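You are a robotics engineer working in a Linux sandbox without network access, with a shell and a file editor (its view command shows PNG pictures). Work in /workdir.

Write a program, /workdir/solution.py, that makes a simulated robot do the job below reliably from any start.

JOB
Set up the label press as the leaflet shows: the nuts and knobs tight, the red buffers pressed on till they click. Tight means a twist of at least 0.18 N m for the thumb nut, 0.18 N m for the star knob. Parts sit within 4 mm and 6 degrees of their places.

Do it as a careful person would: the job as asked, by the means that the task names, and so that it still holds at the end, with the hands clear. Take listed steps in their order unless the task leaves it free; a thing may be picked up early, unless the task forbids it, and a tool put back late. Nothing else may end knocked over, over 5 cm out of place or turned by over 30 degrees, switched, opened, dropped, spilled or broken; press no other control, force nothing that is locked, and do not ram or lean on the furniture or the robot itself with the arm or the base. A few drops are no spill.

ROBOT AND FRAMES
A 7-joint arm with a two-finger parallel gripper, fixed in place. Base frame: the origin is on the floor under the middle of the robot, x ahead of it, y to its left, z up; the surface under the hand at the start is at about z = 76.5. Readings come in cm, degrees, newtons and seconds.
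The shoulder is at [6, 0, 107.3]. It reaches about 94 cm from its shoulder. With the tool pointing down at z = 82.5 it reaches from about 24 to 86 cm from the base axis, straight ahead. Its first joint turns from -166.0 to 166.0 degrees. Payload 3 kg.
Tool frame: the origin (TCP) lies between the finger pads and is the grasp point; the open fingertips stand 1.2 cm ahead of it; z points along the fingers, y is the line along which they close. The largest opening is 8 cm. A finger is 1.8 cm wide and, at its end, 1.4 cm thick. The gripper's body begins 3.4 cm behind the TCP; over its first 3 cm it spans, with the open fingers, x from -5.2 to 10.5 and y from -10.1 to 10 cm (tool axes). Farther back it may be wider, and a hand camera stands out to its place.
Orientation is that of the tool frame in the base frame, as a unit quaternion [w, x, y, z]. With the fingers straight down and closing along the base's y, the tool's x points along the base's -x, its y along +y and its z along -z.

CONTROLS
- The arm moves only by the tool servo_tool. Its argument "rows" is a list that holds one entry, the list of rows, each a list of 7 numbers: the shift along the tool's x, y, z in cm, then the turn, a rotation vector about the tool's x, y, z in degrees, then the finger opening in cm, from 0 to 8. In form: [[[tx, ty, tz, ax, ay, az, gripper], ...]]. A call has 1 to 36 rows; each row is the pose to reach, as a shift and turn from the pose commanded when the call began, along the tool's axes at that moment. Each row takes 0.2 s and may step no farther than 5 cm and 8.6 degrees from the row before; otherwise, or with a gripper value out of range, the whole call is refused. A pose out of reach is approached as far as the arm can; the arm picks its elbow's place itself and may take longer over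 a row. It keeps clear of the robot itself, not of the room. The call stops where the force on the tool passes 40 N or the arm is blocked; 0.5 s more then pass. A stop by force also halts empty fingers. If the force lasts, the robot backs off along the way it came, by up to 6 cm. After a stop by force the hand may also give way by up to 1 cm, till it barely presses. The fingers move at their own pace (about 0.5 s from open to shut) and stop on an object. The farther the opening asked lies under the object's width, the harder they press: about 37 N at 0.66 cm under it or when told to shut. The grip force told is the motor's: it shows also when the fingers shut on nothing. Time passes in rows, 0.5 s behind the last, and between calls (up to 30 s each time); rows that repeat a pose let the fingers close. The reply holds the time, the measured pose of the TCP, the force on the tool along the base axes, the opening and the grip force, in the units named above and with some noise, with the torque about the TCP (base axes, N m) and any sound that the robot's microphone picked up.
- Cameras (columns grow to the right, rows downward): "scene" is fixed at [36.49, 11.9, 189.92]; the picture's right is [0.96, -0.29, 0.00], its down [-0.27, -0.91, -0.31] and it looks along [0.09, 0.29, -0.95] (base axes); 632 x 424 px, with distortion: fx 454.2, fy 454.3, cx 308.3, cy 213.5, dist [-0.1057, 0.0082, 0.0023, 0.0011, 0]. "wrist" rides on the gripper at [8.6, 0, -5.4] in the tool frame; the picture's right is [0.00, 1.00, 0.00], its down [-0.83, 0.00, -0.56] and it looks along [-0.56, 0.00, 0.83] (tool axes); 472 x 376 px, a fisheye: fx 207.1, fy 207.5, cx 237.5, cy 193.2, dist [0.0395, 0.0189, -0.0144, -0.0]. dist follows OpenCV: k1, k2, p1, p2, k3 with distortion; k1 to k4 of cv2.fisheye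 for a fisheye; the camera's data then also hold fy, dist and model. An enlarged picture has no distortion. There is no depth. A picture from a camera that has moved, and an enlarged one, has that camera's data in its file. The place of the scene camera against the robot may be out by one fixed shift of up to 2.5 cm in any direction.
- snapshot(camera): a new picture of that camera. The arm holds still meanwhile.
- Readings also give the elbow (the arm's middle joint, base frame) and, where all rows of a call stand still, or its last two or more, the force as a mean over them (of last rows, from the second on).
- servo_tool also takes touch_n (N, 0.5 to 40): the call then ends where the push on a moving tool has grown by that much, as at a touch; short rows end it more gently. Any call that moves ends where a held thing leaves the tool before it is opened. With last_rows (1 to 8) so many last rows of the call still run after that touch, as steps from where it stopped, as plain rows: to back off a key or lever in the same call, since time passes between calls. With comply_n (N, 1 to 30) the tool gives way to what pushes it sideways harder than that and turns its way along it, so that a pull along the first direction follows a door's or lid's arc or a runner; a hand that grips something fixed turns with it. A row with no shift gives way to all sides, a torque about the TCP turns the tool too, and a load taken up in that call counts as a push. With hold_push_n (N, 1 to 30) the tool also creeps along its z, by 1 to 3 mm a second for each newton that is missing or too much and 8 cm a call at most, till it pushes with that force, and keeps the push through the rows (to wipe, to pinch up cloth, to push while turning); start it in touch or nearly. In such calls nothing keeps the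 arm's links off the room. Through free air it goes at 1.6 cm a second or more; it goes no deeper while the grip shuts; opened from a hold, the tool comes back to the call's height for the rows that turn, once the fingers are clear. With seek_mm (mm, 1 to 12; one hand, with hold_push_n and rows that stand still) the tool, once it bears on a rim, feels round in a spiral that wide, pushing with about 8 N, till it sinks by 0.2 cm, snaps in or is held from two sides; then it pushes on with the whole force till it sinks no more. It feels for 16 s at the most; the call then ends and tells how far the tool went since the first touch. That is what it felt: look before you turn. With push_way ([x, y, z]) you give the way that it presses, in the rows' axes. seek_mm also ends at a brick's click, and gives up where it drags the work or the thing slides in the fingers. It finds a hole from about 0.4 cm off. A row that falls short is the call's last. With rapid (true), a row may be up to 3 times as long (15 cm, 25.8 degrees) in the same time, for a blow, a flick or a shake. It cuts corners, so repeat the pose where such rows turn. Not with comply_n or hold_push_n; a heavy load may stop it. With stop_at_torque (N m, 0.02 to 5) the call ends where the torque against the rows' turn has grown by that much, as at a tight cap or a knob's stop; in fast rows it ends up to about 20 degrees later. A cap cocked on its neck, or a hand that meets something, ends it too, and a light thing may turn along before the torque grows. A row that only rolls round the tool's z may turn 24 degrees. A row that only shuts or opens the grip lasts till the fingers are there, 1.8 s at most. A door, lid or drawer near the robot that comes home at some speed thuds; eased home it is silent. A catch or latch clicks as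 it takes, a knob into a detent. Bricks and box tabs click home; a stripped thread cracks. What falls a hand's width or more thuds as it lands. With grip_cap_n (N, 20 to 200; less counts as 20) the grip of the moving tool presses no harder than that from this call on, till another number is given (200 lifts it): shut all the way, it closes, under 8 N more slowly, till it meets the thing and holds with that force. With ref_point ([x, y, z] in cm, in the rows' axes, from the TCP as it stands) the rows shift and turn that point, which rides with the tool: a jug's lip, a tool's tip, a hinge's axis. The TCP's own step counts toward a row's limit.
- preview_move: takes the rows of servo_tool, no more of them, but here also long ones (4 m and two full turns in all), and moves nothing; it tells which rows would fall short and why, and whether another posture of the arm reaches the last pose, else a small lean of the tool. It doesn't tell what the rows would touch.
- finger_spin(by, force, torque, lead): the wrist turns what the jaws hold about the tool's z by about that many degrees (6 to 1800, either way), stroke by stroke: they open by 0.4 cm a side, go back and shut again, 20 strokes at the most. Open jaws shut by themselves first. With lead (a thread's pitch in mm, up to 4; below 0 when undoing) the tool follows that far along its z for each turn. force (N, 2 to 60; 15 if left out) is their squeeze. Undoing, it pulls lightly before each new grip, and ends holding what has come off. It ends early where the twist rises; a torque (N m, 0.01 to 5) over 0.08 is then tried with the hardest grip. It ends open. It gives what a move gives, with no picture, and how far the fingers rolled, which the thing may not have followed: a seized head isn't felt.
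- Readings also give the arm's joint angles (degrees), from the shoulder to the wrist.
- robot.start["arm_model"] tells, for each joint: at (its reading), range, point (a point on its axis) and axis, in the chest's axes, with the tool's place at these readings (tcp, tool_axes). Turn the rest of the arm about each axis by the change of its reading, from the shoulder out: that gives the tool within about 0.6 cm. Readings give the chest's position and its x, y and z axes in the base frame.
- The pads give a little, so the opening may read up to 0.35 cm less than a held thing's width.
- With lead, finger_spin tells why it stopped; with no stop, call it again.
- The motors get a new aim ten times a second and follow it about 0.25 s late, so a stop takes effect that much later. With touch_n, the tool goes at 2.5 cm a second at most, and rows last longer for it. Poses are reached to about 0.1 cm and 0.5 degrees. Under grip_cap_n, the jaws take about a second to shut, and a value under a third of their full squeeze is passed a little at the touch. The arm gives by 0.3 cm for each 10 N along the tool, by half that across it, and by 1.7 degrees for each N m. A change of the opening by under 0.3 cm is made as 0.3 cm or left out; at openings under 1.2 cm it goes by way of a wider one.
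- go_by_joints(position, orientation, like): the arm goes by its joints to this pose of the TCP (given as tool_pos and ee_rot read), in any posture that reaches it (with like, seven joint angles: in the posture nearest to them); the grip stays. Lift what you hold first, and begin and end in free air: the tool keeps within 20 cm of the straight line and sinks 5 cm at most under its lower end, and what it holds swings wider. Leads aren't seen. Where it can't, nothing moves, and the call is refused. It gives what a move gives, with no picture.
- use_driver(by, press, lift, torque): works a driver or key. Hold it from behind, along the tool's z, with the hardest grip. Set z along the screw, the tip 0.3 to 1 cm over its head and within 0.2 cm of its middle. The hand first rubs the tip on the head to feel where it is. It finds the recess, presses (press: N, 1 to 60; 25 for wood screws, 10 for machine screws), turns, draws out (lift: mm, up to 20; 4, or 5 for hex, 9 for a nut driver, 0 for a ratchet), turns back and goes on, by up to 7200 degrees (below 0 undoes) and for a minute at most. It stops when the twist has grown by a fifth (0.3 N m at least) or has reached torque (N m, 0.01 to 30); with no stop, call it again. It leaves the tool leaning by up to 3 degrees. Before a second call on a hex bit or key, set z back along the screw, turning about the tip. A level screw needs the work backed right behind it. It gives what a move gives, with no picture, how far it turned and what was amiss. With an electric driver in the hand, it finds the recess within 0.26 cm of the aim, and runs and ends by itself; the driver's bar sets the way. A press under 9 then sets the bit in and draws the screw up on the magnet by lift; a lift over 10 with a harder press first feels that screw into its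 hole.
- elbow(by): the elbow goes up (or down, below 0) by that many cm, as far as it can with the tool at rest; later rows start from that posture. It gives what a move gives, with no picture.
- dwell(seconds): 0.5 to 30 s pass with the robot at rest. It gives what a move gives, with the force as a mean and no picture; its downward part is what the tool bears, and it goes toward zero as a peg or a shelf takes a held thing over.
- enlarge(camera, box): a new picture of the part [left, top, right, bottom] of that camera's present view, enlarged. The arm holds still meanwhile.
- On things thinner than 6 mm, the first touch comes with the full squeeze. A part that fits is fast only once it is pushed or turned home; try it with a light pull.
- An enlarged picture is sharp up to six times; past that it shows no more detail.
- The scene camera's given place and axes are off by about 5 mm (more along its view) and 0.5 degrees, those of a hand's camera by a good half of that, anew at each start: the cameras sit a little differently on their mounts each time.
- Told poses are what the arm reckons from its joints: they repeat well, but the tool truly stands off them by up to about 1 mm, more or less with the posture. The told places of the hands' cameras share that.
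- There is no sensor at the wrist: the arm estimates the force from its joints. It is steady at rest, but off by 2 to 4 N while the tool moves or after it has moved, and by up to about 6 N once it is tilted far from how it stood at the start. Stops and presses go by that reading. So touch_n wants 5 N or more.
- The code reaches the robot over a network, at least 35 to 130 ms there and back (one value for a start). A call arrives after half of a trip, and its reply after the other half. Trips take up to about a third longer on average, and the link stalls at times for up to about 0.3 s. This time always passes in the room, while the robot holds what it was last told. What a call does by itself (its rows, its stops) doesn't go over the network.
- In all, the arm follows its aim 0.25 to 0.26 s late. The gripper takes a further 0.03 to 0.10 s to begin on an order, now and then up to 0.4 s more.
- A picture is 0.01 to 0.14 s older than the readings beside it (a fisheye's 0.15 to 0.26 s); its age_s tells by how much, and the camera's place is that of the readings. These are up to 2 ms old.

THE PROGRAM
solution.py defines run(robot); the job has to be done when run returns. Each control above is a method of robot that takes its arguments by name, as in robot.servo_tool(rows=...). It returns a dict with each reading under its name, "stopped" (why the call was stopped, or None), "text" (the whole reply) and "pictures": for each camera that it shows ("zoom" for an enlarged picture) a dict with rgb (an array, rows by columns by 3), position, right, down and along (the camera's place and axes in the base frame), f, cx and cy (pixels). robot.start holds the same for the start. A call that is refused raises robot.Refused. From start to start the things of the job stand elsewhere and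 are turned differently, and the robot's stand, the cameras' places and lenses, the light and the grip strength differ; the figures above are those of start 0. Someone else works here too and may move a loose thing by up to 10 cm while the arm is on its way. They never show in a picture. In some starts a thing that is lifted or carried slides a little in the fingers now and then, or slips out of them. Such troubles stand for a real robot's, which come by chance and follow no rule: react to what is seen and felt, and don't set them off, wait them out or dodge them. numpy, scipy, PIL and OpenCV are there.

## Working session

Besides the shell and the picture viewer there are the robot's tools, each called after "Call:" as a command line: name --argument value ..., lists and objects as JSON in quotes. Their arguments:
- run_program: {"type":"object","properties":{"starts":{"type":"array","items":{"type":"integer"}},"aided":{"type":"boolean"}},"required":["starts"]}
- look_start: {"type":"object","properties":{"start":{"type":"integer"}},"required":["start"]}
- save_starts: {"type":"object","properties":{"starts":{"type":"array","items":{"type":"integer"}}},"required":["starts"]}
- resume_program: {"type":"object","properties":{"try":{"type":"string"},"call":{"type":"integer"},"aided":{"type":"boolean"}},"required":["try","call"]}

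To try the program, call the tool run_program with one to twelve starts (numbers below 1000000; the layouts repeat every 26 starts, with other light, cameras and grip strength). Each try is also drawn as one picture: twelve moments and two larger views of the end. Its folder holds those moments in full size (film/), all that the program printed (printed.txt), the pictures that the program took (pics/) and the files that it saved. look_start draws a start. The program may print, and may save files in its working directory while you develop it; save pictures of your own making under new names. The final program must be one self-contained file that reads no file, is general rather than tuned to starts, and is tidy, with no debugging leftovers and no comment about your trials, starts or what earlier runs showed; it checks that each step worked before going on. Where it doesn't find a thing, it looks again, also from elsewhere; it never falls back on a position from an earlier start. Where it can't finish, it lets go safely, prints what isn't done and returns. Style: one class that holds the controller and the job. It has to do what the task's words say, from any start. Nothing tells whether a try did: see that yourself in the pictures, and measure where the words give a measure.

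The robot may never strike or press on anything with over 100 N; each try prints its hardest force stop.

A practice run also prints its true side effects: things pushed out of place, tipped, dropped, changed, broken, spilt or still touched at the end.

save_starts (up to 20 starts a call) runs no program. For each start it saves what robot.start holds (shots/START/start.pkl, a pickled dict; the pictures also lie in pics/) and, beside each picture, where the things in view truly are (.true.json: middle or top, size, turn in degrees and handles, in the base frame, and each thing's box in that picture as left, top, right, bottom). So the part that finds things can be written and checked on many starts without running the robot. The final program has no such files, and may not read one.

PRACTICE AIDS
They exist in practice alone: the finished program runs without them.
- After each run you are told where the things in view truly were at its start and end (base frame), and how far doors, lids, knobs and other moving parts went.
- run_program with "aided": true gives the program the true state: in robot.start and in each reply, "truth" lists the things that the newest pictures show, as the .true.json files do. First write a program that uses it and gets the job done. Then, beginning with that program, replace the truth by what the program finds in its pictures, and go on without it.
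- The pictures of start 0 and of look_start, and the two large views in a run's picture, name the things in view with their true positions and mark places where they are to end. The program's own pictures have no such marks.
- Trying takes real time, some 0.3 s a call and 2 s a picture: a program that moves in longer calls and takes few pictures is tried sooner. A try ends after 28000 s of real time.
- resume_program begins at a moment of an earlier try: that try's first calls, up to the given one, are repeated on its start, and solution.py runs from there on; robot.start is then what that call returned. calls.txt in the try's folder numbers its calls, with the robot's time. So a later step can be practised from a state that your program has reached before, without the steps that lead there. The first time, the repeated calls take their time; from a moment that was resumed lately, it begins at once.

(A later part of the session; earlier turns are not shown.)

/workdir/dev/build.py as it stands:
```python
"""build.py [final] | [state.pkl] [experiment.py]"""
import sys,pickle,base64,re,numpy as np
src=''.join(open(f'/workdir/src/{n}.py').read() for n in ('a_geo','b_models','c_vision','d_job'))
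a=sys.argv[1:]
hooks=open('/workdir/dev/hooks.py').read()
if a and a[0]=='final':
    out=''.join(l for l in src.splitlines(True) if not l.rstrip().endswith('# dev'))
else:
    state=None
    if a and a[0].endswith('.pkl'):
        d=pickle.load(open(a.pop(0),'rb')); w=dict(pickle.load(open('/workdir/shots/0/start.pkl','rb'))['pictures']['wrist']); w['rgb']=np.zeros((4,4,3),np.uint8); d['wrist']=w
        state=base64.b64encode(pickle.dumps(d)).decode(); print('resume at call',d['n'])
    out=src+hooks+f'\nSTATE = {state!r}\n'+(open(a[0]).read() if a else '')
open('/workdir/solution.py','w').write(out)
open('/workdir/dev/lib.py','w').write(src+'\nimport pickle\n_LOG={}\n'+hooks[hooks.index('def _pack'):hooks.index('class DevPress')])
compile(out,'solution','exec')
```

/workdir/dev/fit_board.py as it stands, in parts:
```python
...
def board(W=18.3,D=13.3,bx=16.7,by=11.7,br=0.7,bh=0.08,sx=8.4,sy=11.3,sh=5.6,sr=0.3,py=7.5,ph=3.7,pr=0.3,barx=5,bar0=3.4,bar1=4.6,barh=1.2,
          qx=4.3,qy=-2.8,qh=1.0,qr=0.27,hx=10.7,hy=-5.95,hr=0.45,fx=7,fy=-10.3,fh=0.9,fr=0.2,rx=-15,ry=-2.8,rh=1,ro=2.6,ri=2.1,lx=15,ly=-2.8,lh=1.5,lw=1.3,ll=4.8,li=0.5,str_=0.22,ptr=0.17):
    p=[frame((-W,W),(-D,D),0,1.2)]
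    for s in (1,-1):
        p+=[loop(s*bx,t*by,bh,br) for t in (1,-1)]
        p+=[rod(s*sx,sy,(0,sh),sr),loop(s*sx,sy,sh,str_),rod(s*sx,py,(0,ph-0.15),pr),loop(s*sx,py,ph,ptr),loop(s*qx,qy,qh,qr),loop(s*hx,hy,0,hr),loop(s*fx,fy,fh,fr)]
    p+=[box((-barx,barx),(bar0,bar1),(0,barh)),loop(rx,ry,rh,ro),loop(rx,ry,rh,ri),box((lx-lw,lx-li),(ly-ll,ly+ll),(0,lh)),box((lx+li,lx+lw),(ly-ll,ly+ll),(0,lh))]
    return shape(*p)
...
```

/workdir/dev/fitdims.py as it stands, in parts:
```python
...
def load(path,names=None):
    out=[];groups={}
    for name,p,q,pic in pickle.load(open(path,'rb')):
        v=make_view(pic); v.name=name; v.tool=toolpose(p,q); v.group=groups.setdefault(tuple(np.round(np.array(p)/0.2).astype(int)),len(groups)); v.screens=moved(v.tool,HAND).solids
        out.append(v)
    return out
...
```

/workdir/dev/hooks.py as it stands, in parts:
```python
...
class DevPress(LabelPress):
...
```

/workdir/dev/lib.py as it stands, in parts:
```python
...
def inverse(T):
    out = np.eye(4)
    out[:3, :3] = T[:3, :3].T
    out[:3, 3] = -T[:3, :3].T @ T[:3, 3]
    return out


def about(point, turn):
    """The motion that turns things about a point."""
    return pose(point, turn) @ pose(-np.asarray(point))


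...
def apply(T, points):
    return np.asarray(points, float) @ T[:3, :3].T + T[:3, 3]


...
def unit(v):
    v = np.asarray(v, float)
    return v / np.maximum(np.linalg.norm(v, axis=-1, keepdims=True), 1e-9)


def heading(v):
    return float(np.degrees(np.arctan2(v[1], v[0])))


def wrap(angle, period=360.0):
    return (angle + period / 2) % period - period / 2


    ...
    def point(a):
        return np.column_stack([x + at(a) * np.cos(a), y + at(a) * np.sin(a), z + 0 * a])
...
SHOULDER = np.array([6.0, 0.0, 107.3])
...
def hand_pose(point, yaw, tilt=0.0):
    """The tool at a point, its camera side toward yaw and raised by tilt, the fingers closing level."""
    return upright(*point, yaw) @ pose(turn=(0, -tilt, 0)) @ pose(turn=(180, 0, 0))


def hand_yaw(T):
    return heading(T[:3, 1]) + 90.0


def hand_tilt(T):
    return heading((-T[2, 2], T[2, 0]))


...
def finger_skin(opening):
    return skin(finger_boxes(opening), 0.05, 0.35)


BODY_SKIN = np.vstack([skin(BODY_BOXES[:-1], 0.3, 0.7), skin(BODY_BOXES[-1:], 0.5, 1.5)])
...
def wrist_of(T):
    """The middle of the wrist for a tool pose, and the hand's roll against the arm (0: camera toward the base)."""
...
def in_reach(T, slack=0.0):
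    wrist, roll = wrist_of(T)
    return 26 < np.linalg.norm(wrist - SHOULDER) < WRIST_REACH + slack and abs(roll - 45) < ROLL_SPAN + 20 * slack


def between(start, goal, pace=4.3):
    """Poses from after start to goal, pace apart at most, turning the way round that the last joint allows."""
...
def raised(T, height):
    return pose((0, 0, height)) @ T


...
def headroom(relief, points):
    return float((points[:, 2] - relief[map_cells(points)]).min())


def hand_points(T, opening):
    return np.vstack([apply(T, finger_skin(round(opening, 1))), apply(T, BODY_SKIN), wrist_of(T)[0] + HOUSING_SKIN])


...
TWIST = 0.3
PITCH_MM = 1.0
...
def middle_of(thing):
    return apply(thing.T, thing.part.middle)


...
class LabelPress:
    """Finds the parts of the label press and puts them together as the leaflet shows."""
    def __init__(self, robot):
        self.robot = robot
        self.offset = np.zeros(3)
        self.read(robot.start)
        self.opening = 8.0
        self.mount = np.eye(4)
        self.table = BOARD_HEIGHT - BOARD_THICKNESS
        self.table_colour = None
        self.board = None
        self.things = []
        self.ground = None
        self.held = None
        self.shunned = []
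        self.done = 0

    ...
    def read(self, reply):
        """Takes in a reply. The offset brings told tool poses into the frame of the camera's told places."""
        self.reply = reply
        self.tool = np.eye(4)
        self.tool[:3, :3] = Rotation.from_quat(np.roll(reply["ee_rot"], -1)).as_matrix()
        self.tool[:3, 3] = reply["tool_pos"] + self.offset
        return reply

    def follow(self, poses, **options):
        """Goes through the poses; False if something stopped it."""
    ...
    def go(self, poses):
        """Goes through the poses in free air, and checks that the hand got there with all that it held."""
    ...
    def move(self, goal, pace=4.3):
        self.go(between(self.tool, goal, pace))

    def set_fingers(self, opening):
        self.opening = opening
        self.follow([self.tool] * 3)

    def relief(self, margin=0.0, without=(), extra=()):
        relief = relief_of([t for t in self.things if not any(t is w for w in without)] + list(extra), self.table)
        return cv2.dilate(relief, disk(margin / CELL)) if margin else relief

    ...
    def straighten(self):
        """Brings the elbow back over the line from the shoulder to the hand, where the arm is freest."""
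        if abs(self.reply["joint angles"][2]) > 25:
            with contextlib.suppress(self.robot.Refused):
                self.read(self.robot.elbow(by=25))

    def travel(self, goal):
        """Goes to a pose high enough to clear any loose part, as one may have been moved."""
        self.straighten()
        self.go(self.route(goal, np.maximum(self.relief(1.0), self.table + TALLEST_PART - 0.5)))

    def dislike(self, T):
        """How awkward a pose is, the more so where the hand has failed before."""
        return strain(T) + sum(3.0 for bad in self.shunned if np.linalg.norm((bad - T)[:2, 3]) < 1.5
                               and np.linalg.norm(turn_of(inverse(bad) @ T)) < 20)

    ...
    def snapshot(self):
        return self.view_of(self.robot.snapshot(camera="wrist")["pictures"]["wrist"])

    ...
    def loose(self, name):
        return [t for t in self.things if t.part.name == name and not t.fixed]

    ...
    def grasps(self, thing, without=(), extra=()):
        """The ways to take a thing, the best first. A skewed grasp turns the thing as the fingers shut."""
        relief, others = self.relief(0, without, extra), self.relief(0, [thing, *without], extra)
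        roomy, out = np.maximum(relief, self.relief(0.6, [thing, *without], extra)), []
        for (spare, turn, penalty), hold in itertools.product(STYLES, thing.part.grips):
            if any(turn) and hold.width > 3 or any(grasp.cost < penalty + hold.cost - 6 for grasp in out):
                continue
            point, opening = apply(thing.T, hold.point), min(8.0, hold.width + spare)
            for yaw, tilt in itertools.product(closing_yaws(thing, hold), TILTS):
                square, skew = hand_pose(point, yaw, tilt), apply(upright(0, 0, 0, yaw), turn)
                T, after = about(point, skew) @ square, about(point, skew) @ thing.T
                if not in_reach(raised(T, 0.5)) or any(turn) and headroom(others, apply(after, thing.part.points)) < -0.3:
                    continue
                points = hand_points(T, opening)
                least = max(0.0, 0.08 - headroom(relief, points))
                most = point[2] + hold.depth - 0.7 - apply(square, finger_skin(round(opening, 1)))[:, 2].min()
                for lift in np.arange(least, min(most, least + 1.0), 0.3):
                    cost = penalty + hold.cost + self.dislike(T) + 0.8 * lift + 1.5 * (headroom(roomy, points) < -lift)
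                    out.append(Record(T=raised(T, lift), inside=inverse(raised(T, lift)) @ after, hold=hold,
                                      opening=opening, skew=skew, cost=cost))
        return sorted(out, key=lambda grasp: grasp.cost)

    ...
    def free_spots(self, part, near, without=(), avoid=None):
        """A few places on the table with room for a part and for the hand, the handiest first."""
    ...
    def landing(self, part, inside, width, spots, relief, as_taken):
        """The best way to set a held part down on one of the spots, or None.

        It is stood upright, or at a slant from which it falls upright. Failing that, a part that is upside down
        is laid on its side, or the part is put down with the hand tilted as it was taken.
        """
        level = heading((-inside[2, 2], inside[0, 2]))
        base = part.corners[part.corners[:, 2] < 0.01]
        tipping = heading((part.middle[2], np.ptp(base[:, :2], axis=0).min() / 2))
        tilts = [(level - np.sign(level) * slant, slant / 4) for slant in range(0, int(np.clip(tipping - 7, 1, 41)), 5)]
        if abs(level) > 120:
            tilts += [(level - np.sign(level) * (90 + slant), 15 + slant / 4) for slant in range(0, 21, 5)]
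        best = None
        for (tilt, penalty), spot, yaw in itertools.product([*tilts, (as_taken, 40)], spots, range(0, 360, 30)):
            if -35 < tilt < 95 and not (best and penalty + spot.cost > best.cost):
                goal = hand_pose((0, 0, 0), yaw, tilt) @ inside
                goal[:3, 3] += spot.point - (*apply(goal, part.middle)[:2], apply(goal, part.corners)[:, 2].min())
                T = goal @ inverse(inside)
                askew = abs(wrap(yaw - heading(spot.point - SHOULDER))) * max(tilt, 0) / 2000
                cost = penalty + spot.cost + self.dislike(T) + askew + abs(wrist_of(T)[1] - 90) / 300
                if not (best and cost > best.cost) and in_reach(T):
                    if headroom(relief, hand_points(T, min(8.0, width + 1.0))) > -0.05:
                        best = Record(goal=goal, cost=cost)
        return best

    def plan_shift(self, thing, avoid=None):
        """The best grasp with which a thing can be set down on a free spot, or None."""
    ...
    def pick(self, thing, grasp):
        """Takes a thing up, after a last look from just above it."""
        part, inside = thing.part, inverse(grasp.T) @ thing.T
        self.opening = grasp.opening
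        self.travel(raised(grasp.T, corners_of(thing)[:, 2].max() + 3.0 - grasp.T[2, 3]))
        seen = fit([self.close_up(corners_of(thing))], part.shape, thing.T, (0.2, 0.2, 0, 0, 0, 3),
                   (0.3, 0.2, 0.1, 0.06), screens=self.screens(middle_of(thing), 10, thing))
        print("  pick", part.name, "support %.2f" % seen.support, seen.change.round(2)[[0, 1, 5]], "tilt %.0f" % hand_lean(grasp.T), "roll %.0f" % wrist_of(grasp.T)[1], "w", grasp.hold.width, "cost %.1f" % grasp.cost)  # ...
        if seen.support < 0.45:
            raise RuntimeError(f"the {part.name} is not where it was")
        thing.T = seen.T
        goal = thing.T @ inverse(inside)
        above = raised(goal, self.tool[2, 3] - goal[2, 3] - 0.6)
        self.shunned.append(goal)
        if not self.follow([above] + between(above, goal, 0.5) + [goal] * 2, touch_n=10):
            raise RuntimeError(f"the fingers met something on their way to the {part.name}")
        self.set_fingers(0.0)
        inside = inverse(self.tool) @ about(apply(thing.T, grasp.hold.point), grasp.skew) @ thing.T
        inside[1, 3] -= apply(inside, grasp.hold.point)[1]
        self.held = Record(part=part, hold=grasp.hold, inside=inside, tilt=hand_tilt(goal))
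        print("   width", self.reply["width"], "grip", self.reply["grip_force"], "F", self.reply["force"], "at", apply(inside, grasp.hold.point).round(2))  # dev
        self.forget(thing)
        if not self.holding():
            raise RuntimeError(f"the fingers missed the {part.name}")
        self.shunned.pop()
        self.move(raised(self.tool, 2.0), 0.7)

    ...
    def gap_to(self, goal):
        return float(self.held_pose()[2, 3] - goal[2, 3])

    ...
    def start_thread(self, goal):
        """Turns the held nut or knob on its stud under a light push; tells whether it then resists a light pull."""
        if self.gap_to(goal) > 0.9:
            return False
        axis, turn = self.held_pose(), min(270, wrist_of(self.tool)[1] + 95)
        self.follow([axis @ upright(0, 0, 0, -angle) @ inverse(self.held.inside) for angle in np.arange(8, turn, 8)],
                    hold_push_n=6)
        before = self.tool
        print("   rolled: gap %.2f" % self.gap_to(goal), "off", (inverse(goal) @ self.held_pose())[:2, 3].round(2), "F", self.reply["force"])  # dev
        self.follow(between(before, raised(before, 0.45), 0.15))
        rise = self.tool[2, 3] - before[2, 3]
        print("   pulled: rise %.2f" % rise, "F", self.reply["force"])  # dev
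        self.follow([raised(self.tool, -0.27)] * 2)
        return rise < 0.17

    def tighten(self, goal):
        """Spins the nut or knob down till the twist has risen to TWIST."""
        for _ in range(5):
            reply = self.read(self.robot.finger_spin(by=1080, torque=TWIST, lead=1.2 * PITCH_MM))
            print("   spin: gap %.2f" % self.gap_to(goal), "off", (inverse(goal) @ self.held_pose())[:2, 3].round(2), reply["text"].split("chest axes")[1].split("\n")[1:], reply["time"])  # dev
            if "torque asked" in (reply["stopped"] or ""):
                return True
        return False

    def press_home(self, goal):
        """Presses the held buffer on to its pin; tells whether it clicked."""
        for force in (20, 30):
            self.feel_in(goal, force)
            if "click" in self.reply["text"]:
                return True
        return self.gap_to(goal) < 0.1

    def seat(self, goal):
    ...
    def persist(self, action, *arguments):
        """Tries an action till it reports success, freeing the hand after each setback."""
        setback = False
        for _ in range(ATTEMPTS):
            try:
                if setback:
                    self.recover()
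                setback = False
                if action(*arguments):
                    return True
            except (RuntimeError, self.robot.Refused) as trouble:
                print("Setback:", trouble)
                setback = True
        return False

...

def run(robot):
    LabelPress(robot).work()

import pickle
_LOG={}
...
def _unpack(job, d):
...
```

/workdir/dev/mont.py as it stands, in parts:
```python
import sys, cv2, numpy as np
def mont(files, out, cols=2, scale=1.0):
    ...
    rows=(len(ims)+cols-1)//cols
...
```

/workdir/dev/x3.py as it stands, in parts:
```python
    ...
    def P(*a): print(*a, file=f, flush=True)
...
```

```bash
cd /workdir; for s in 1 7; do n=$(grep -n "'by': 90, 'torque': 0.3" runs/013_start$s/log.txt | tail -1 | cut -d: -f1); sed -n $((n-10)),$((n+4))p runs/013_start$s/log.txt | python3 -c "
import sys,re
for l in sys.stdin:
    g=lambda k:(re.search(k+r': ([^|]*)',l.split('->')[1]) or [0,''])[1].strip()
    print(l.split()[0],l.split()[1],'w',g('width'),'g',g('grip_force'),'tq',g('torque'),'F',g('force'),'j7',g('joint angles').split(',')[-1])
"; done; grep -h -A1 elbow runs/015_start*/log.txt | grep elbow | sed 's/.*joint angles//' | cut -c1-120 | awk 'NR%4==0' | head
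```

```text
363 finger_spin w 4.43 g 0.0 tq [0.2, 0.1, -0.04] F [0.1, -1.2, 2.4] j7  -7.3]
364 servo_tool w 2.81 g 28.7 tq [0.17, 0.07, -0.03] F [0.1, -1.1, 2.4] j7  -7.3]
365 servo_tool w 2.81 g 29.8 tq [0.11, 0.12, 0.2] F [-0.2, -0.6, 2.6] j7  -6.3]
366 servo_tool w 2.81 g 29.5 tq [-0.01, -0.03, 0.24] F [-0.7, -1.4, 2.9] j7  -4.9]
367 servo_tool w 2.81 g 28.7 tq [0.07, 0.02, 0.04] F [0.2, -1.6, 2.5] j7  -3.8]
368 servo_tool w 2.81 g 29.7 tq [0.2, 0.03, 0.18] F [-0.2, -2.0, 2.5] j7  -2.2]
369 servo_tool w 2.81 g 28.8 tq [0.13, 0.07, 0.18] F [0.6, -1.9, 2.7] j7  -0.9]
370 servo_tool w 2.81 g 28.6 tq [0.06, -0.12, 0.07] F [-0.5, -2.3, 3.1] j7  0.5]
371 servo_tool w 2.81 g 29.2 tq [0.2, 0.02, 0.34] F [0.9, -1.8, 1.9] j7  1.9]
372 servo_tool w 2.81 g 29.3 tq [-0.03, -0.18, 0.23] F [0.4, -2.0, 1.8] j7  2.9]
373 finger_spin w 4.45 g 0.1 tq [-0.07, 0.16, -0.07] F [0.8, -0.8, 1.8] j7  88.6]
374 finger_spin w 4.43 g 0.2 tq [0.19, 0.05, -0.08] F [0.2, -1.5, 2.6] j7  111.9]
375 finger_spin w 4.64 g 0.0 tq [-0.1, 0.02, -0.02] F [-0.7, -0.4, 1.8] j7  89.0]
376 finger_spin w 4.43 g 0.2 tq [-0.04, 0.11, 0.0] F [-0.2, -0.8, 1.5] j7  111.6]
377 finger_spin w 4.66 g 0.1 tq [0.14, 0.15, -0.06] F [0.0, -1.8, 0.6] j7  87.2]
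378 finger_spin w 4.43 g 0.1 tq [-0.03, 0.01, -0.06] F [-1.3, 0.3, 1.3] j7  -2.7]
379 servo_tool w 2.83 g 22.7 tq [-0.02, 0.02, -0.08] F [-1.3, 0.2, 1.4] j7  -2.7]
380 servo_tool w 2.83 g 22.7 tq [-0.07, -0.15, 0.2] F [-1.7, -0.1, 1.5] j7  -1.9]
381 servo_tool w 2.83 g 23.2 tq [0.16, 0.03, 0.28] F [-2.0, -0.5, 1.2] j7  -0.7]
382 servo_tool w 2.83 g 22.9 tq [0.22, 0.04, 0.33] F [-1.5, -0.4, 1.1] j7  0.8]
383 servo_tool w 2.83 g 23.0 tq [0.09, -0.07, 0.53] F [-1.2, -0.6, 0.9] j7  1.9]
384 servo_tool w 2.83 g 22.9 tq [0.03, 0.0, 0.48] F [-0.8, 0.3, 0.7] j7  3.4]
385 servo_tool w 2.83 g 23.5 tq [-0.15, -0.07, 0.41] F [-0.9, 0.2, 0.9] j7  4.6]
386 servo_tool w 2.83 g 22.8 tq [-0.08, -0.01, 0.46] F [-1.3, 0.5, 0.9] j7  6.0]
387 servo_tool w 2.83 g 23.3 tq [-0.03, -0.03, 0.43] F [-1.3, 0.5, 1.2] j7  7.3]
388 finger_spin w 4.43 g 0.0 tq [-0.06, -0.01, 0.21] F [-1.2, 0.2, 0.8] j7  12.6]
389 finger_spin w 4.43 g 0.1 tq [-0.11, -0.17, 0.1] F [-2.3, 0.3, 0.5] j7  101.5]
390 finger_spin w 4.43 g 0.0 tq [0.16, -0.18, 0.02] F [-1.7, -1.2, 0.2] j7  118.5]
391 finger_spin w 4.7 g 0.2 tq [0.08, -0.04, 0.15] F [-1.6, 0.1, 0.2] j7  117.2]
392 finger_spin w 6.64 g 0.0 tq [-0.28, 0.0, 0.0] F [-1.7, 1.0, 0.0] j7  101.3]
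: [64.2, 16.5, -26.1, 99.8, 8.6, 51.5, -183.4] | out of reach, approached as far as the arm can: row 1
: [9.8, 50.7, -26.5, 57.6, 35.0, 77.6, 80.2] | out of reach, approached as far as the arm can: row 1
: [44.6, -8.6, -52.7, 154.2, -11.9, 17.6, -183.3] | out of reach, approached as far as the arm can: row 1
```

```bash
cd /workdir; grep -n "STEP [34]" -A7 runs/013_start0/printed.txt | cut -c1-200 | head -40; ls runs/013_start0 | grep "^f" | grep jpg | sed -n '20,50p' | tr '\n' ' '; echo; grep -n "STEP 11" -A7 runs/013_start9/printed.txt | cut -c1-200 | head -30
```

```text
32:STEP 3 strap t 211.7 call 96 cpu 40
33-  pick strap support 1.00 [ 0.04  0.06 -0.04] tilt 0 roll 75 w 6.2 cost 0.7
34-   width 6.16 grip 36.7 F [-0.1, -0.3, -0.5] at [0.03 0.   0.84]
35-   in hand 0.91 [ 0.04  0.03 -0.02 -0.05 -0.28  0.02] | free 0.91 [ 0.06  0.03 -0.03] [-0.1 -0.3 -0.1] 
36-   over: entry 1.60 off [-0.04  0.03]
37-   lowered: gap 0.04 off [ 0.07 -0.1 ] [ 0.1  0.4 -0.1] F [-0.7, -0.8, -0.1] 
38-   placed support 0.97 [ 0.06 -0.08  0.07] [ 0.1 -0.1 -0.2]
39:STEP 4 strap t 246.9 call 113 cpu 46
40-  shifting strap
41-  pick strap support 1.00 [ 0.03 -0.    0.  ] tilt 30 roll 145 w 2.2 cost 6.5
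42-   width 2.09 grip 37.3 F [-1.7, 1.0, -2.2] at [-0.57  0.    1.05]
43-   stopped: stopped in row 8: the held thing left the tool; the commanded pose is now the measured one 264.0
44-Setback: the strap slipped out of the fingers
45:STEP 4 strap t 269.2 call 125 cpu 50
46-  pick strap support 0.24 [-0.02 -0.1  -0.16] tilt 10 roll 75 w 2.2 cost 4.8
47-Setback: the strap is not where it was
48:STEP 4 strap t 284.5 call 132 cpu 53
49-  pick strap support 0.34 [-0.16 -0.06 -3.62] tilt 0 roll 71 w 2.2 cost 3.7
50-Setback: the strap is not where it was
51:STEP 4 strap t 297.3 call 139 cpu 56
52-  pick strap support 0.28 [-0.14 -0.07 -2.85] tilt 0 roll 70 w 2.2 cost 3.7
53-Setback: the strap is not where it was
54:STEP 4 strap t 310.2 call 146 cpu 60
55-  pick strap support 0.27 [-0.12 -0.08 -2.62] tilt 0 roll 70 w 2.2 cost 3.7
56-Setback: the strap is not where it was
57:STEP 4 strap t 323.1 call 153 cpu 63
58-  pick strap support 0.35 [-0.16 -0.08 -3.19] tilt 0 roll 70 w 2.2 cost 3.7
59-Setback: the strap is not where it was
60:STEP 4 strap t 336.0 call 160 cpu 67
61-  pick strap support 0.34 [-0.15 -0.07 -3.51] tilt 0 roll 70 w 2.2 cost 3.7
62-Setback: the strap is not where it was
63:STEP 4 strap t 348.2 call 167 cpu 70
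64-  pick strap support 0.32 [-0.18 -0.09 -3.81] tilt 0 roll 71 w 2.2 cost 3.7
65-Setback: the strap is not where it was
66:STEP 4 strap t 360.8 call 174 cpu 73
67-  pick strap support 0.34 [-0.15 -0.09 -3.69] tilt 0 roll 70 w 2.2 cost 3.7
68-Setback: the strap is not where it was
69-Not done: strap, nut, nut, platen, buffer, buffer, peg, peg, screen, clamp, knob, knob, pot, squeegee
f083_pick_arm.jpg f088_check_hold_arm.jpg f096_confirm_arm.jpg f098_scan.jpg f100_pick_strap.jpg f105_check_hold_strap.jpg f113_confirm_strap.jpg f115_scan.jpg f117_pick_strap.jpg f125_scan.jpg f127_scan.jpg f129_pick_strap.jpg f132_scan.jpg f134_scan.jpg f136_pick_strap.jpg f139_scan.jpg f141_scan.jpg f143_pick_strap.jpg f146_scan.jpg f148_scan.jpg f150_pick_strap.jpg f153_scan.jpg f155_scan.jpg f157_pick_strap.jpg f160_scan.jpg f162_scan.jpg f164_pick_strap.jpg f167_scan.jpg f169_scan.jpg f171_pick_strap.jpg f174_scan.jpg 
111:STEP 11 peg t 853.3 call 260 cpu 61
112-  shifting peg
113-  pick peg support 0.96 [ 0.02 -0.04 -0.03] tilt 0 roll 171 w 1.5 cost 2.0
114-   width 1.37 grip 23.2 F [1.1, -0.1, 0.7] at [0.02 0.   0.58]
115-   in hand 0.91 [-0.11  0.03 -0.03 -0.    0.22 -0.03] | free 0.95 [ 0.02  0.03 -0.09] [-0.   0.7 -0. ] 
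116-   lowered: gap 0.03 off [-0.03 -0.01] [ 0.3 -0.1 -0. ] F [0.5, -0.4, 0.5] 
117:STEP 11 peg t 881.9 call 273 cpu 63
118-  shifting peg
119-  pick peg support 0.93 [ 0.01  0.05 -0.49] tilt 0 roll 9 w 5.4 cost 5.4
120-   width 5.32 grip 23.2 F [0.1, 0.3, 1.6] at [-0.01  0.    0.65]
121-   in hand 1.00 [-0.02 -0.02 -0.01  0.44 -0.   -0.22] | free 1.00 [ 0.05 -0.03 -0.06] [ 0.1 -0.  -0.7] 
122-   lowered: gap 0.04 off [-0.04 -0.03] [ 0.1  0.1 -0.1] F [-0.4, -0.9, 2.1] 
123:STEP 11 peg t 910.4 call 286 cpu 67
124-  shifting peg
125-  pick peg support 0.92 [0.04 0.02 0.74] tilt 0 roll -81 w 5.4 cost 5.4
126-   width 5.36 grip 22.5 F [-0.3, -0.8, 0.0] at [-0.05  0.    0.54]
127-   in hand 1.00 [-0.07  0.04 -0.02 -1.44 -0.01  0.65] | free 1.00 [-0.01  0.04 -0.07] [-1.1  0.1  0.9] 
128-   lowered: gap 0.03 off [-0.03 -0.03] [-0.3 -0.2  0.1] F [0.6, -0.9, 0.4] 
129:STEP 11 peg t 943.4 call 299 cpu 70
130-  shifting peg
131-  pick peg support 0.80 [-0.05 -0.03  2.09] tilt 0 roll 99 w 5.4 cost 5.4
132-   width 5.36 grip 23.4 F [-0.7, -0.2, 0.6] at [0.02 0.   0.52]
133-   in hand 1.00 [-0.03  0.06 -0.   -0.1   0.01  1.16] | free 1.00 [-0.03  0.06 -0.  ] [-0.1  0.4  1.1] 
134-   lowered: gap 0.01 off [-0.01  0.08] [-0.1 -0.3  0.2] F [-0.8, 0.2, 1.8] 
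135:STEP 11 peg t 966.9 call 312 cpu 72
136-  shifting peg
137-  pick peg support 0.87 [-0.1  -0.    2.26] tilt 0 roll 97 w 5.4 cost 5.4
138-   width 5.32 grip 23.4 F [0.0, 0.4, 0.2] at [-0.01  0.    0.5 ]
139-   in hand 1.00 [-0.04  0.07  0.    0.36  0.01  0.71] | free 1.00 [-0.03  0.06 -0.01] [0.6 0.4 0.9] 
140-   lowered: gap 0.04 off [-0.04  0.03] [-0.1  0.2 -0.1] F [0.2, -0.4, 1.4] 
```

```bash
cd /workdir; python3 dev/mont.py /tmp/m.png 3 0.8 runs/013_start0/f117_pick_strap.jpg runs/013_start0/f127_scan.jpg runs/013_start0/f129_pick_strap.jpg; sed -n 118,124p runs/013_start0/log.txt | sed 's/joint angles[^|]*|//; s/joints allow[^|]*//; s/ee_rot[^|]*|//' | cut -c1-260
```

```text
118 servo_tool {'rows': 7, 'touch_n': 10} -> time: 258.6 | tool_pos: [84.88, 35.58, 76.09] |  force: [-2.3, 2.4, -2.0] | mean force: [-2.33, 2.27, -2.01] | torque: [-0.18, -0.09, 0.02] | width: 3.57 | grip_force: 0.1 |  
119 servo_tool {'rows': 3} -> time: 260.0 | tool_pos: [84.88, 35.63, 76.13] |  force: [-1.7, 1.0, -2.2] | mean force: [-1.88, 1.41, -2.05] | torque: [-0.03, 0.11, 0.08] | width: 2.09 | grip_force: 37.3 |  
120 servo_tool {'rows': 4} -> time: 261.5 | tool_pos: [84.87, 35.59, 78.13] |  force: [-0.6, 0.1, -3.0] | torque: [0.01, 0.08, -0.01] | width: 2.09 | grip_force: 36.7 |  
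121 servo_tool {'rows': 24} -> time: 264.0 | tool_pos: [66.36, 43.33, 84.22] |  force: [-1.1, -0.7, -2.6] | torque: [0.12, -0.01, 0.15] | width: 0.0 | grip_force: 28.6 |  | stopped in row 8: the held thing left the tool; the commanded pose is now the measured 
122 servo_tool {'rows': 3} -> time: 265.5 | tool_pos: [66.36, 43.33, 84.22] |  force: [-1.1, 0.0, -1.8] | mean force: [-1.19, -0.12, -1.87] | torque: [0.01, 0.11, 0.11] | width: 2.01 | grip_force: 0.1 |  
123 servo_tool {'rows': 3} -> time: 266.7 | tool_pos: [66.35, 43.29, 86.43] |  force: [-0.7, 1.0, -2.4] | torque: [-0.15, 0.13, -0.02] | width: 2.01 | grip_force: 0.0 |  
124 servo_tool {'rows': 9} -> time: 269.2 | tool_pos: [59.58, 41.31, 99.15] |  force: [-1.9, -0.6, -0.1] | mean force: [-1.85, -0.69, -0.35] | torque: [0.0, 0.15, 0.13] | width: 2.01 | grip_force: 0.2 |  
```

View /tmp/m.png

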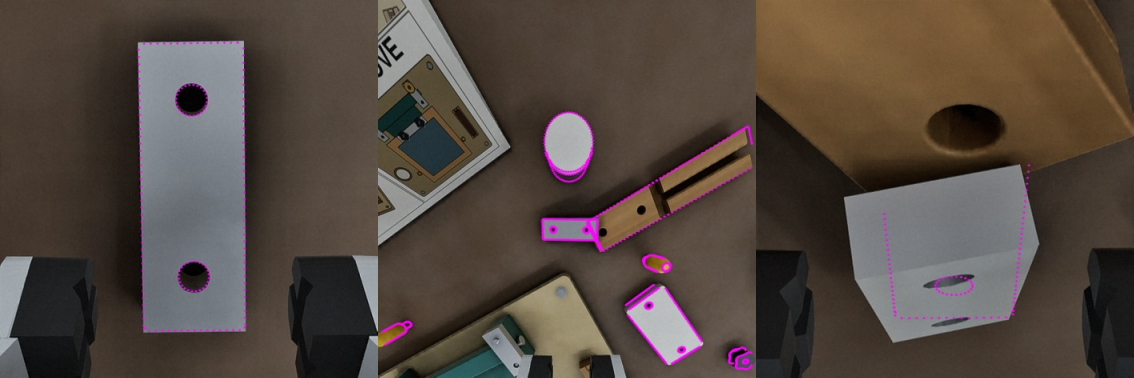

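```bash
cd /workdir; export OMP_NUM_THREADS=1 OPENBLAS_NUM_THREADS=1; ls runs/013_start9/state* | tail -12 | tr '\n' ' '; cat >> dev/util.py <<'E'
def loadjob(path):
    import lib as S
    class R: start=pickle.load(open('/workdir/shots/0/start.pkl','rb'))
    job=S.LabelPress(R); S._unpack(job,pickle.load(open(path,'rb'))); return job
E
cat > dev/t6.py <<'E'
import sys; sys.path.insert(0,'/workdir/dev')
from util import *
from lib import *
np.set_printoptions(precision=2,suppress=True,linewidth=150)
job=loadjob(sys.argv[1])
t=job.loose('peg')[0]; print(t.T, np.linalg.norm((middle_of(t)-SHOULDER)[:2]))
gs=job.grasps(t)
spots=job.free_spots(t.part,middle_of(t),[t]); print([(s.point,round(s.cost,1)) for s in spots])
rel=job.relief(0.3,without=[t]); seen=set()
for g in gs:
    k=(round(hand_tilt(g.T)),round(hand_yaw(g.T)),tuple(g.hold.point))
    if k in seen or g.skew.any(): continue
    seen.add(k)
    l=job.landing(t.part,g.inside,g.hold.width,spots,rel,hand_tilt(g.T))
    print(k,'%.1f'%g.cost,'level %.0f'%heading((-g.inside[2,2],g.inside[0,2])),l and round(l.cost,1))
E
python3 dev/t6.py runs/013_start9/state_273_step11.pkl
```

```text
runs/013_start9/state_223_step9.pkl runs/013_start9/state_242_step10.pkl runs/013_start9/state_260_step11.pkl runs/013_start9/state_273_step11.pkl runs/013_start9/state_286_step11.pkl runs/013_start9/state_299_step11.pkl runs/013_start9/state_312_step11.pkl runs/013_start9/state_325_step11.pkl runs/013_start9/state_338_step11.pkl runs/013_start9/state_351_step11.pkl runs/013_start9/state_364_step11.pkl runs/013_start9/state_378_end.pkl [[ 0.01  0.01  1.   12.11]
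 [ 0.    1.   -0.01 55.96]
 [-1.    0.    0.01 75.19]
 [ 0.    0.    0.    1.  ]] 56.62089541894369
[(array([14.8 , 55.96, 74.41]), np.float64(0.0)), (array([ 9.85, 59.49, 74.41]), np.float64(0.2)), (array([ 6.32, 64.45, 74.41]), np.float64(0.4)), (array([58.62, 29.06, 74.41]), np.float64(2.2)), (array([60.75, 42.5 , 74.41]), np.float64(2.4)), (array([46.62, 56.65, 74.41]), np.float64(2.6))]
(0, -1, (np.float64(0.0), np.float64(0.0), np.float64(3.3))) 0.4 level 90 40.1
(0, 179, (np.float64(0.0), np.float64(0.0), np.float64(3.3))) 0.4 level -90 40.1
(10, 179, (np.float64(0.0), np.float64(0.0), np.float64(3.3))) 1.5 level -80 41.4
(-10, 179, (np.float64(0.0), np.float64(0.0), np.float64(3.3))) 1.5 level -100 41.1
(10, -1, (np.float64(0.0), np.float64(0.0), np.float64(3.3))) 1.5 level 100 41.4
(-10, -1, (np.float64(0.0), np.float64(0.0), np.float64(3.3))) 1.5 level 80 41.1
(0, -1, (np.float64(0.0), np.float64(0.0), np.float64(4.2))) 2.4 level 90 40.1
(0, 179, (np.float64(0.0), np.float64(0.0), np.float64(4.2))) 2.4 level -90 40.1
(20, -1, (np.float64(0.0), np.float64(0.0), np.float64(3.3))) 2.6 level 110 42.4
(-20, 179, (np.float64(0.0), np.float64(0.0), np.float64(3.3))) 2.9 level -110 42.3
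(20, 179, (np.float64(0.0), np.float64(0.0), np.float64(3.3))) 2.9 level -70 42.4
(25, -1, (np.float64(0.0), np.float64(0.0), np.float64(3.3))) 3.2 level 115 43.0
(10, 179, (np.float64(0.0), np.float64(0.0), np.float64(4.2))) 3.5 level -80 41.4
(-10, 179, (np.float64(0.0), np.float64(0.0), np.float64(4.2))) 3.5 level -100 41.1
(10, -1, (np.float64(0.0), np.float64(0.0), np.float64(4.2))) 3.5 level 100 41.4
(-10, -1, (np.float64(0.0), np.float64(0.0), np.float64(4.2))) 3.5 level 80 41.1
(30, -1, (np.float64(0.0), np.float64(0.0), np.float64(3.3))) 3.7 level 120 43.7
(35, -1, (np.float64(0.0), np.float64(0.0), np.float64(3.3))) 4.2 level 125 19.2
(20, -1, (np.float64(0.0), np.float64(0.0), np.float64(4.2))) 4.6 level 110 42.4
(25, 179, (np.float64(0.0), np.float64(0.0), np.float64(3.3))) 4.7 level -65 43.0
(40, -1, (np.float64(0.0), np.float64(0.0), np.float64(3.3))) 4.7 level 130 19.7
(-20, 179, (np.float64(0.0), np.float64(0.0), np.float64(4.2))) 4.9 level -110 42.3
(20, 179, (np.float64(0.0), np.float64(0.0), np.float64(4.2))) 4.9 level -70 42.4
(25, -1, (np.float64(0.0), np.float64(0.0), np.float64(4.2))) 5.2 level 115 43.0
(45, -1, (np.float64(0.0), np.float64(0.0), np.float64(3.3))) 5.3 level 135 20.2
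(0, 269, (np.float64(0.0), np.float64(0.0), np.float64(2.7))) 5.4 level -0 0.1
(30, 179, (np.float64(0.0), np.float64(0.0), np.float64(3.3))) 5.6 level -60 43.5
(0, 89, (np.float64(0.0), np.float64(0.0), np.float64(2.7))) 5.7 level 0 0.1
(30, -1, (np.float64(0.0), np.float64(0.0), np.float64(4.2))) 5.7 level 120 43.6
(35, -1, (np.float64(0.0), np.float64(0.0), np.float64(4.2))) 6.2 level 125 19.2
(50, -1, (np.float64(0.0), np.float64(0.0), np.float64(3.3))) 6.2 level 140 20.7
(10, 269, (np.float64(0.0), np.float64(0.0), np.float64(2.7))) 6.6 level 10 1.4
(-10, 269, (np.float64(0.0), np.float64(0.0), np.float64(2.7))) 6.6 level -10 1.1
(25, 179, (np.float64(0.0), np.float64(0.0), np.float64(4.2))) 6.7 level -65 43.0
(40, -1, (np.float64(0.0), np.float64(0.0), np.float64(4.2))) 6.7 level 130 19.7
(-10, 89, (np.float64(0.0), np.float64(0.0), np.float64(2.7))) 6.7 level -10 1.1
(10, 89, (np.float64(0.0), np.float64(0.0), np.float64(2.7))) 6.9 level 10 1.4
(45, -1, (np.float64(0.0), np.float64(0.0), np.float64(4.2))) 7.5 level 135 20.2
(30, 179, (np.float64(0.0), np.float64(0.0), np.float64(4.2))) 7.6 level -60 43.5
(20, 269, (np.float64(0.0), np.float64(0.0), np.float64(2.7))) 7.6 level 20 2.6
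(20, 89, (np.float64(0.0), np.float64(0.0), np.float64(2.7))) 8.1 level 20 2.6
(25, 269, (np.float64(0.0), np.float64(0.0), np.float64(2.7))) 8.2 level 25 3.1
(25, 89, (np.float64(0.0), np.float64(0.0), np.float64(2.7))) 8.7 level 25 3.1
(30, 269, (np.float64(0.0), np.float64(0.0), np.float64(2.7))) 8.7 level 30 3.7
(50, -1, (np.float64(0.0), np.float64(0.0), np.float64(4.2))) 9.7 level 140 20.7
```

```bash
cd /workdir; export OMP_NUM_THREADS=1 OPENBLAS_NUM_THREADS=1; python3 - <<'E'
p='/workdir/src/d_job.py'
s=open(p).read()
def rep(a,b,n=1):
    global s
    assert s.count(a)==n,(s.count(a),a)
    s=s.replace(a,b)
rep('''        """Brings the elbow back over the line from the shoulder to the hand, where the arm is freest."""
        if abs(self.reply["joint angles"][2]) > 25:
            with contextlib.suppress(self.robot.Refused):
                self.read(self.robot.elbow(by=25))
''','''        """Takes the arm back to its first posture once the elbow has wandered far to one side."""
        if abs(self.reply["joint angles"][2]) > 50 and not self.held:
            height = self.home["position"][2]
            self.follow(between(self.tool, raised(self.tool, height - self.tool[2, 3])))
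            if self.tool[2, 3] > height - 4:
                with contextlib.suppress(self.robot.Refused):
                    self.read(self.robot.go_by_joints(**self.home))
                    print("   straightened", self.reply["joint angles"], self.reply["stopped"])  # dev
''')
rep('''        self.straighten()
        self.go(self.route''','''        self.go(self.route''')
rep('''        self.opening = 8.0
        self.mount''','''        self.home = dict(position=list(self.reply["tool_pos"]), orientation=list(self.reply["ee_rot"]),
                         like=list(self.reply["joint angles"]))
        self.opening = 8.0
        self.mount''')
rep('''                setback = False
                if action(*arguments):''','''                setback = False
                self.straighten()
                if action(*arguments):''')
rep("least = max(0.0, 0.08 - headroom(relief, points))","least = max(0.0, 0.16 - headroom(relief, points))")
rep('''                most = point[2] + hold.depth - 0.7 - apply(square, finger_skin(round(opening, 1)))[:, 2].min()
''','''                most = point[2] + min(hold.depth - 0.7, deepest) - apply(square, finger_skin(round(opening, 1)))[:, 2].min()
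''')
rep('''            point, opening = apply(thing.T, hold.point), min(8.0, hold.width + spare)
''','''            point, opening = apply(thing.T, hold.point), min(8.0, hold.width + spare)
            deepest = -0.35 if hold.across is None and abs(thing.T[2, 2]) < 0.9 else 1.0
''')
rep('''        if not self.follow([above] + between(above, goal, 0.5) + [goal] * 2, touch_n=10):
            raise RuntimeError(f"the fingers met something on their way to the {part.name}")
''','''        if not self.follow([above] + between(above, goal, 0.5) + [goal] * 2, touch_n=10):
            if np.linalg.norm((self.tool - goal)[:3, 3]) > 0.3:
                raise RuntimeError(f"the fingers met something on their way to the {part.name}")
            self.move(raised(self.tool, 0.2))
''')
rep('''        tilts = [(level - np.sign(level) * slant, slant / 4) for slant in range(0, int(np.clip(tipping - 7, 1, 41)), 5)]
        if abs(level) > 120:
            tilts += [(level - np.sign(level) * (90 + slant), 15 + slant / 4) for slant in range(0, 21, 5)]
        best = None
        for (tilt, penalty), spot, yaw in itertools.product([*tilts, (as_taken, 40)], spots, range(0, 360, 30)):
''','''        tilts = [(level - np.sign(level) * slant, slant / 4) for slant in range(0, int(np.clip(tipping - 7, 1, 41)), 5)]
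        if abs(level) > 150:
            tilts += [(level - np.sign(level) * (90 + slant), 15 + slant / 4) for slant in range(0, 21, 5)]
        best, tilts = None, tilts * (abs(inside[1, 2]) < 0.3) + [(as_taken, 40)]
        for (tilt, penalty), spot, yaw in itertools.product(tilts, spots, range(0, 360, 30)):
''')
rep('''                cost = penalty + spot.cost + self.dislike(T) + askew + abs(wrist_of(T)[1] - 90) / 300
''','''                askew += 2 * (1 + goal[:3, 2] @ unit((spot.point - SHOULDER) * (1, 1, 0))) * (penalty > 10)
                cost = penalty + spot.cost + self.dislike(T) + askew + abs(wrist_of(T)[1] - 90) / 300
''')
rep("tilts * (abs(inside[1, 2]) < 0.3)","tilts * int(abs(inside[1, 2]) < 0.3)")
rep("return rise < 0.17","return rise < 0.27")
rep('''            if "click" in self.reply["text"]:
                return True
        return self.gap_to(goal) < 0.1
''','''            if "snap" in self.reply["text"] or "click" in self.reply["text"]:
                return True
        return self.gap_to(goal) < 0.1
''')
rep('''        """Spins the nut or knob down till the twist has risen to TWIST."""
        for _ in range(5):
            reply = self.read(self.robot.finger_spin(by=1080, torque=TWIST, lead=1.2 * PITCH_MM))
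''','''        """Spins the nut or knob down; tells whether it came tight."""
        for spins in range(6):
            reply = self.read(self.robot.finger_spin(by=1000, torque=TWIST, lead=1.2 * PITCH_MM))
''')
rep('''            if "torque asked" in (reply["stopped"] or ""):
                return True
        return False
''','''            if spins > 0 and self.stands_firm(goal):
                return True
        return False

    def stands_firm(self, goal):
        """Turns the nut or knob on with the hardest grip; True if it stays and forces the fingers over its corners.

        That takes a twist of the squeeze times the length of a flat, which is more than the job asks for.
        """
        self.set_fingers(self.held.hold.width + 1.4)
        seat = goal @ inverse(self.held.inside)
        self.move(about(goal[:3, 3], (170 - wrist_of(seat)[1]) * Z) @ seat)
        self.set_fingers(0.0)
        start, widths = self.tool, []
        for angle in range(8, 200, 8):
            self.follow([about(goal[:3, 3], -angle * Z) @ start] * 2)
            widths.append(self.reply["width"])
            probe(self, goal)  # dev
            if len(widths) > 10 and np.ptp(widths[-7:]) > 0.08:
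                print("   firm", widths)  # dev
                return True
        print("   not firm", widths)  # dev
        return False
''')
open(p,'w').write(s)
E
cat >> dev/hooks.py <<'E'
def probe(job, goal):
    pass
E
cat > dev/x4.py <<'E'
def probe(job, goal):
    r = job.reply; name = job.held.part.name
    if name != "knob" and _LOG["n"] % 3: return
    job.robot.snapshot(camera="wrist")
    ts = [t for t in _LOG["truth"] if name in t["name"] and np.linalg.norm(np.array(t["centre"][:2]) - goal[:2, 3]) < 2]
    print(name, job.done, "hand %.0f" % hand_yaw(job.tool), [(t["yaw"], t["foot_top_z"][0]) for t in ts], "w", r["width"], "tq", r["torque"][2], "F", r["force"], r["stopped"] and r["stopped"][:50], file=open("probe.txt", "a"))
_firm = DevPress.stands_firm
def _sf(job, goal):
    ok = _firm(job, goal)
    if job.held.part.name == "knob":
        job.set_fingers(4.2); seat = goal @ inverse(job.held.inside)
        job.move(about(goal[:3, 3], (170 - wrist_of(seat)[1]) * Z) @ seat); job.set_fingers(0.0)
        for k in range(3):
            a = job.tool
            job.follow([about(goal[:3, 3], -t * Z) @ a for t in range(3, 70, 3)], stop_at_torque=0.25)
            print("stop_at_torque: rolled %.0f" % wrap(hand_yaw(a) - hand_yaw(job.tool)), file=open("probe.txt", "a")); probe(job, goal)
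        job._n = getattr(job, "_n", 0) + 1
        return ok or job._n % 2 == 0
    return ok
DevPress.stands_firm = _sf
E
python3 - <<'E'
p='/workdir/dev/hooks.py'
s=open(p).read()
s=s.replace('''def run(robot):
    real = robot
''','''_print = print
def print(*a, **k):
    if "file" not in k:
        _print(*a, file=open("out.txt", "a"))
        if not str(a[0]).startswith(("Setback", "Not done", "The label")): return
    _print(*a, **k)
def run(robot):
    real = robot
''')
open(p,'w').write(s)
E
python3 dev/build.py dev/x4.py; python3 - <<'E'
import sys; sys.path.insert(0,'/workdir/dev')
from util import *
from lib import *
for f in ('260','273'):
    job=loadjob(f'/workdir/runs/013_start9/state_{f}_step11.pkl'); t=job.loose('peg')[0]
    for k in range(3):
        p=job.plan_shift(t); g=p.grasp
        l=job.landing(t.part,g.inside,g.hold.width,p.spots,job.relief(0.3,without=[t]),hand_tilt(g.T))
        print(f,'pick tilt %.0f'%hand_tilt(g.T),g.hold.point,'cost %.1f'%p.cost,'-> tilt %.0f'%hand_tilt(l.goal@inverse(g.inside)),l.goal[:3,2:].T.round(2).tolist())
        t.T=l.goal
        if l.goal[2,2]>0.9: break
E
(python3 dev/testplan.py 0 3 5 6 &  python3 dev/testplan.py 8 9 12 15; wait) | cut -c1-420
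```

```text
260 pick tilt 0 [0.  0.  3.3] cost 43.3 -> tilt 0 [[-0.0, -1.0, -0.0], [14.8, 58.66, 75.16]]
260 pick tilt 0 [0.  0.  3.3] cost 40.8 -> tilt 0 [[-0.0, -1.0, -0.0], [14.8, 58.66, 75.16]]
260 pick tilt 0 [0.  0.  3.3] cost 40.8 -> tilt 0 [[-0.0, -1.0, -0.0], [14.8, 58.66, 75.16]]
273 pick tilt 0 [0.  0.  3.3] cost 40.9 -> tilt -0 [[-0.0, -1.0, 0.01], [14.8, 58.66, 75.15]]
273 pick tilt 0 [0.  0.  3.3] cost 40.9 -> tilt -0 [[-0.0, -1.0, 0.01], [14.8, 58.66, 75.15]]
273 pick tilt 0 [0.  0.  3.3] cost 40.9 -> tilt -0 [[-0.0, -1.0, 0.01], [14.8, 58.66, 75.15]]
8 m0.7 [45.1 30.6] -45 L0.45[ 3.7 27.6] 40s buffer:4.3(t10,h0) screen:0.7(t0,h0) [pot r89 t40 sk c5 -> [31.  6.] t40 slant0]
0 m0.8 [37.9 45.2] -45 45s [strap r88 t35 sk c7 -> [-26.  -4.] t35 slant0] screen:6.8(t0,h6)
9 m0.8 [34.7 41.6] -45 L1.00[ 4.  28.3] 32s [peg r67 t10 sk c7 -> [-26.  -1.] t10 slant90] [peg r57 t0 sk c1 -> [-26.  -1.] t0 slant90] [peg r57 t0 sk c1 -> [-26.  -1.] t0 slant90] [peg r57 t0 sk c1 -> [-26.  -1.] t0 slant90] [peg r57 t0 sk c1 -> [-26.  -1.] t0 slant90] [peg r57 t0 sk c1 -> [-26.  -1.] t0 slant90] screen:2.8(t0,h0)
3 m0.8 [35.  41.7] -46 L0.98[ 1.2 26.1] 41s [nut r68 t10 sk c2 -> [-25.   9.] t10 slant0] platen:10.7(t10,h5) [buffer r82 t-25 sk[  6. -10.   0.] c17 -> [27.  8.] t25 slant0] screen:6.1(t20,h0)
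12 m0.9 [45.  38.3] -45 L0.99[-0.5 23.3] 29s screen:6.6(t0,h6) [pot r89 t45 sk c6 -> [30. -8.] t45 slant0]
15 m0.5 [37.8 37.5] -45 L0.97[ 0.4 24.9] 24s platen:7.5(t0,h5) screen:2.4(t0,h0) [squeegee r87 t-0 sk[ 24. -23.   0.] c20 -> [33.  5.] t0 slant0]
5 m0.8 [48.8 34.2] -45 L1.00[-0. 27.] 44s [block r87 t30 sk c4 -> [31. -4.] t30 slant0] strap:6.0(t20,h0) {drag platen [-2.6 -1.5] t0} screen:6.6(t0,h6) [pot r88 t35 sk c4 -> [30.  5.] t35 slant0]
6 m0.6 [41.1 34.3] -45 L1.00[ 9.9 29.1] 43s {drag block [-1.5 -2.6] t42} block:6.8(t20,h1) nut:6.3(t0,h0) [nut r83 t-10 sk c2 -> [ 32. -10.] t10 slant0] screen:3.1(t0,h0)
```

```bash
cd /workdir; export OMP_NUM_THREADS=1 OPENBLAS_NUM_THREADS=1; python3 - <<'E'
import sys; sys.path.insert(0,'/workdir/dev')
from util import *
from lib import *
np.set_printoptions(precision=2,suppress=True,linewidth=150)
job=loadjob(f'/workdir/runs/013_start9/state_273_step11.pkl'); t=job.loose('peg')[0]
p=job.plan_shift(t); g=p.grasp
t.T=job.landing(t.part,g.inside,g.hold.width,p.spots,job.relief(0.3,without=[t]),hand_tilt(g.T)).goal
print(apply(inverse(job.board.T),middle_of(t)))
for g in job.grasps(t):
    lv=heading((-g.inside[2,2],g.inside[0,2]))
    if 0<lv<85 and not g.skew.any() and g.hold.width<2: print(round(hand_tilt(g.T)),g.hold.point,round(lv),apply(g.inside,g.hold.point),round(g.cost,1))
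for tilt in (-25,-20,-15,40,45,60,65,70,75):
    T=hand_pose((0,0,0),0,tilt); P=apply(T,BODY_SKIN); k=P[:,2].argmin(); print(tilt,P[k],BODY_SKIN[k],apply(T,finger_skin(2.5))[:,2].min())
for s in p.spots:
    print(s.point,[yaw for yaw in range(0,360,30) if in_reach(hand_pose(s.point+(0,0,4.2),yaw,70))],[round(headroom(job.relief(0.3,without=[t]),hand_points(hand_pose(s.point+(0,0,4.2),yaw,70),2.5)),1) for yaw in range(0,360,30) if in_reach(hand_pose(s.point+(0,0,4.2),yaw,70))])
E
```

```text
[-24.    -4.    -1.24]
-10 [0.  0.  3.3] 80 [0.14 0.   0.79] 1.6
-10 [0.  0.  4.2] 80 [0.14 0.   0.79] 3.6
-25 [11.19  2.   -1.8 ] [10.9 -2.  -3.1] -1.5555029955365123
-20 [11.3   2.   -0.81] [10.9 -2.  -3.1] -1.5166359193080543
-15 [11.33  2.    0.17] [10.9 -2.  -3.1] -1.4662263279638563
40 [-6.21  2.5  -1.16] [-5.5 -2.5 -3.1] -1.6003431635852623
45 [-6.08  2.5  -1.7 ] [-5.5 -2.5 -3.1] -1.5909902576697321
60 [-5.43  2.5  -3.21] [-5.5 -2.5 -3.1] -1.491025403784439
65 [-5.13  2.5  -3.67] [-5.5 -2.5 -3.1] -1.4345806142125244
70 [-4.79  2.5  -4.11] [-5.5 -2.5 -3.1] -1.3672177999429944
75 [-4.42  2.5  -4.51] [-5.5 -2.5 -3.1] -1.2894496326672193
[14.8  55.96 74.41] [0, 30, 60, 90, 120, 150, 180, 210, 300, 330] [0.1, 0.0, -0.5, -1.7, -2.4, -2.4, -1.7, -1.2, 0.1, 0.1]
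[ 9.85 59.49 74.41] [0, 30, 60, 90, 120, 150, 180, 210, 330] [0.1, -0.2, -0.2, -0.2, -0.5, 0.0, -0.6, -0.8, 0.1]
[ 6.32 64.45 74.41] [0, 30, 60, 90, 120, 150, 180] [0.1, 0.1, 0.1, 0.1, 0.1, 0.1, -1.2]
[58.62 29.06 74.41] [0, 30, 60, 90, 120, 150, 270, 300, 330] [-1.1, -1.1, -1.2, -1.7, -1.7, -1.4, -1.5, -3.1, -2.0]
[60.75 42.5  74.41] [0, 30, 60, 90, 120, 300, 330] [-5.0, -4.1, -5.1, -1.8, -1.5, -4.9, -5.0]
[46.62 56.65 74.41] [0, 30, 60, 90, 120, 150, 330] [-6.1, -5.1, -4.9, -5.0, -5.0, -6.0, -4.7]
```

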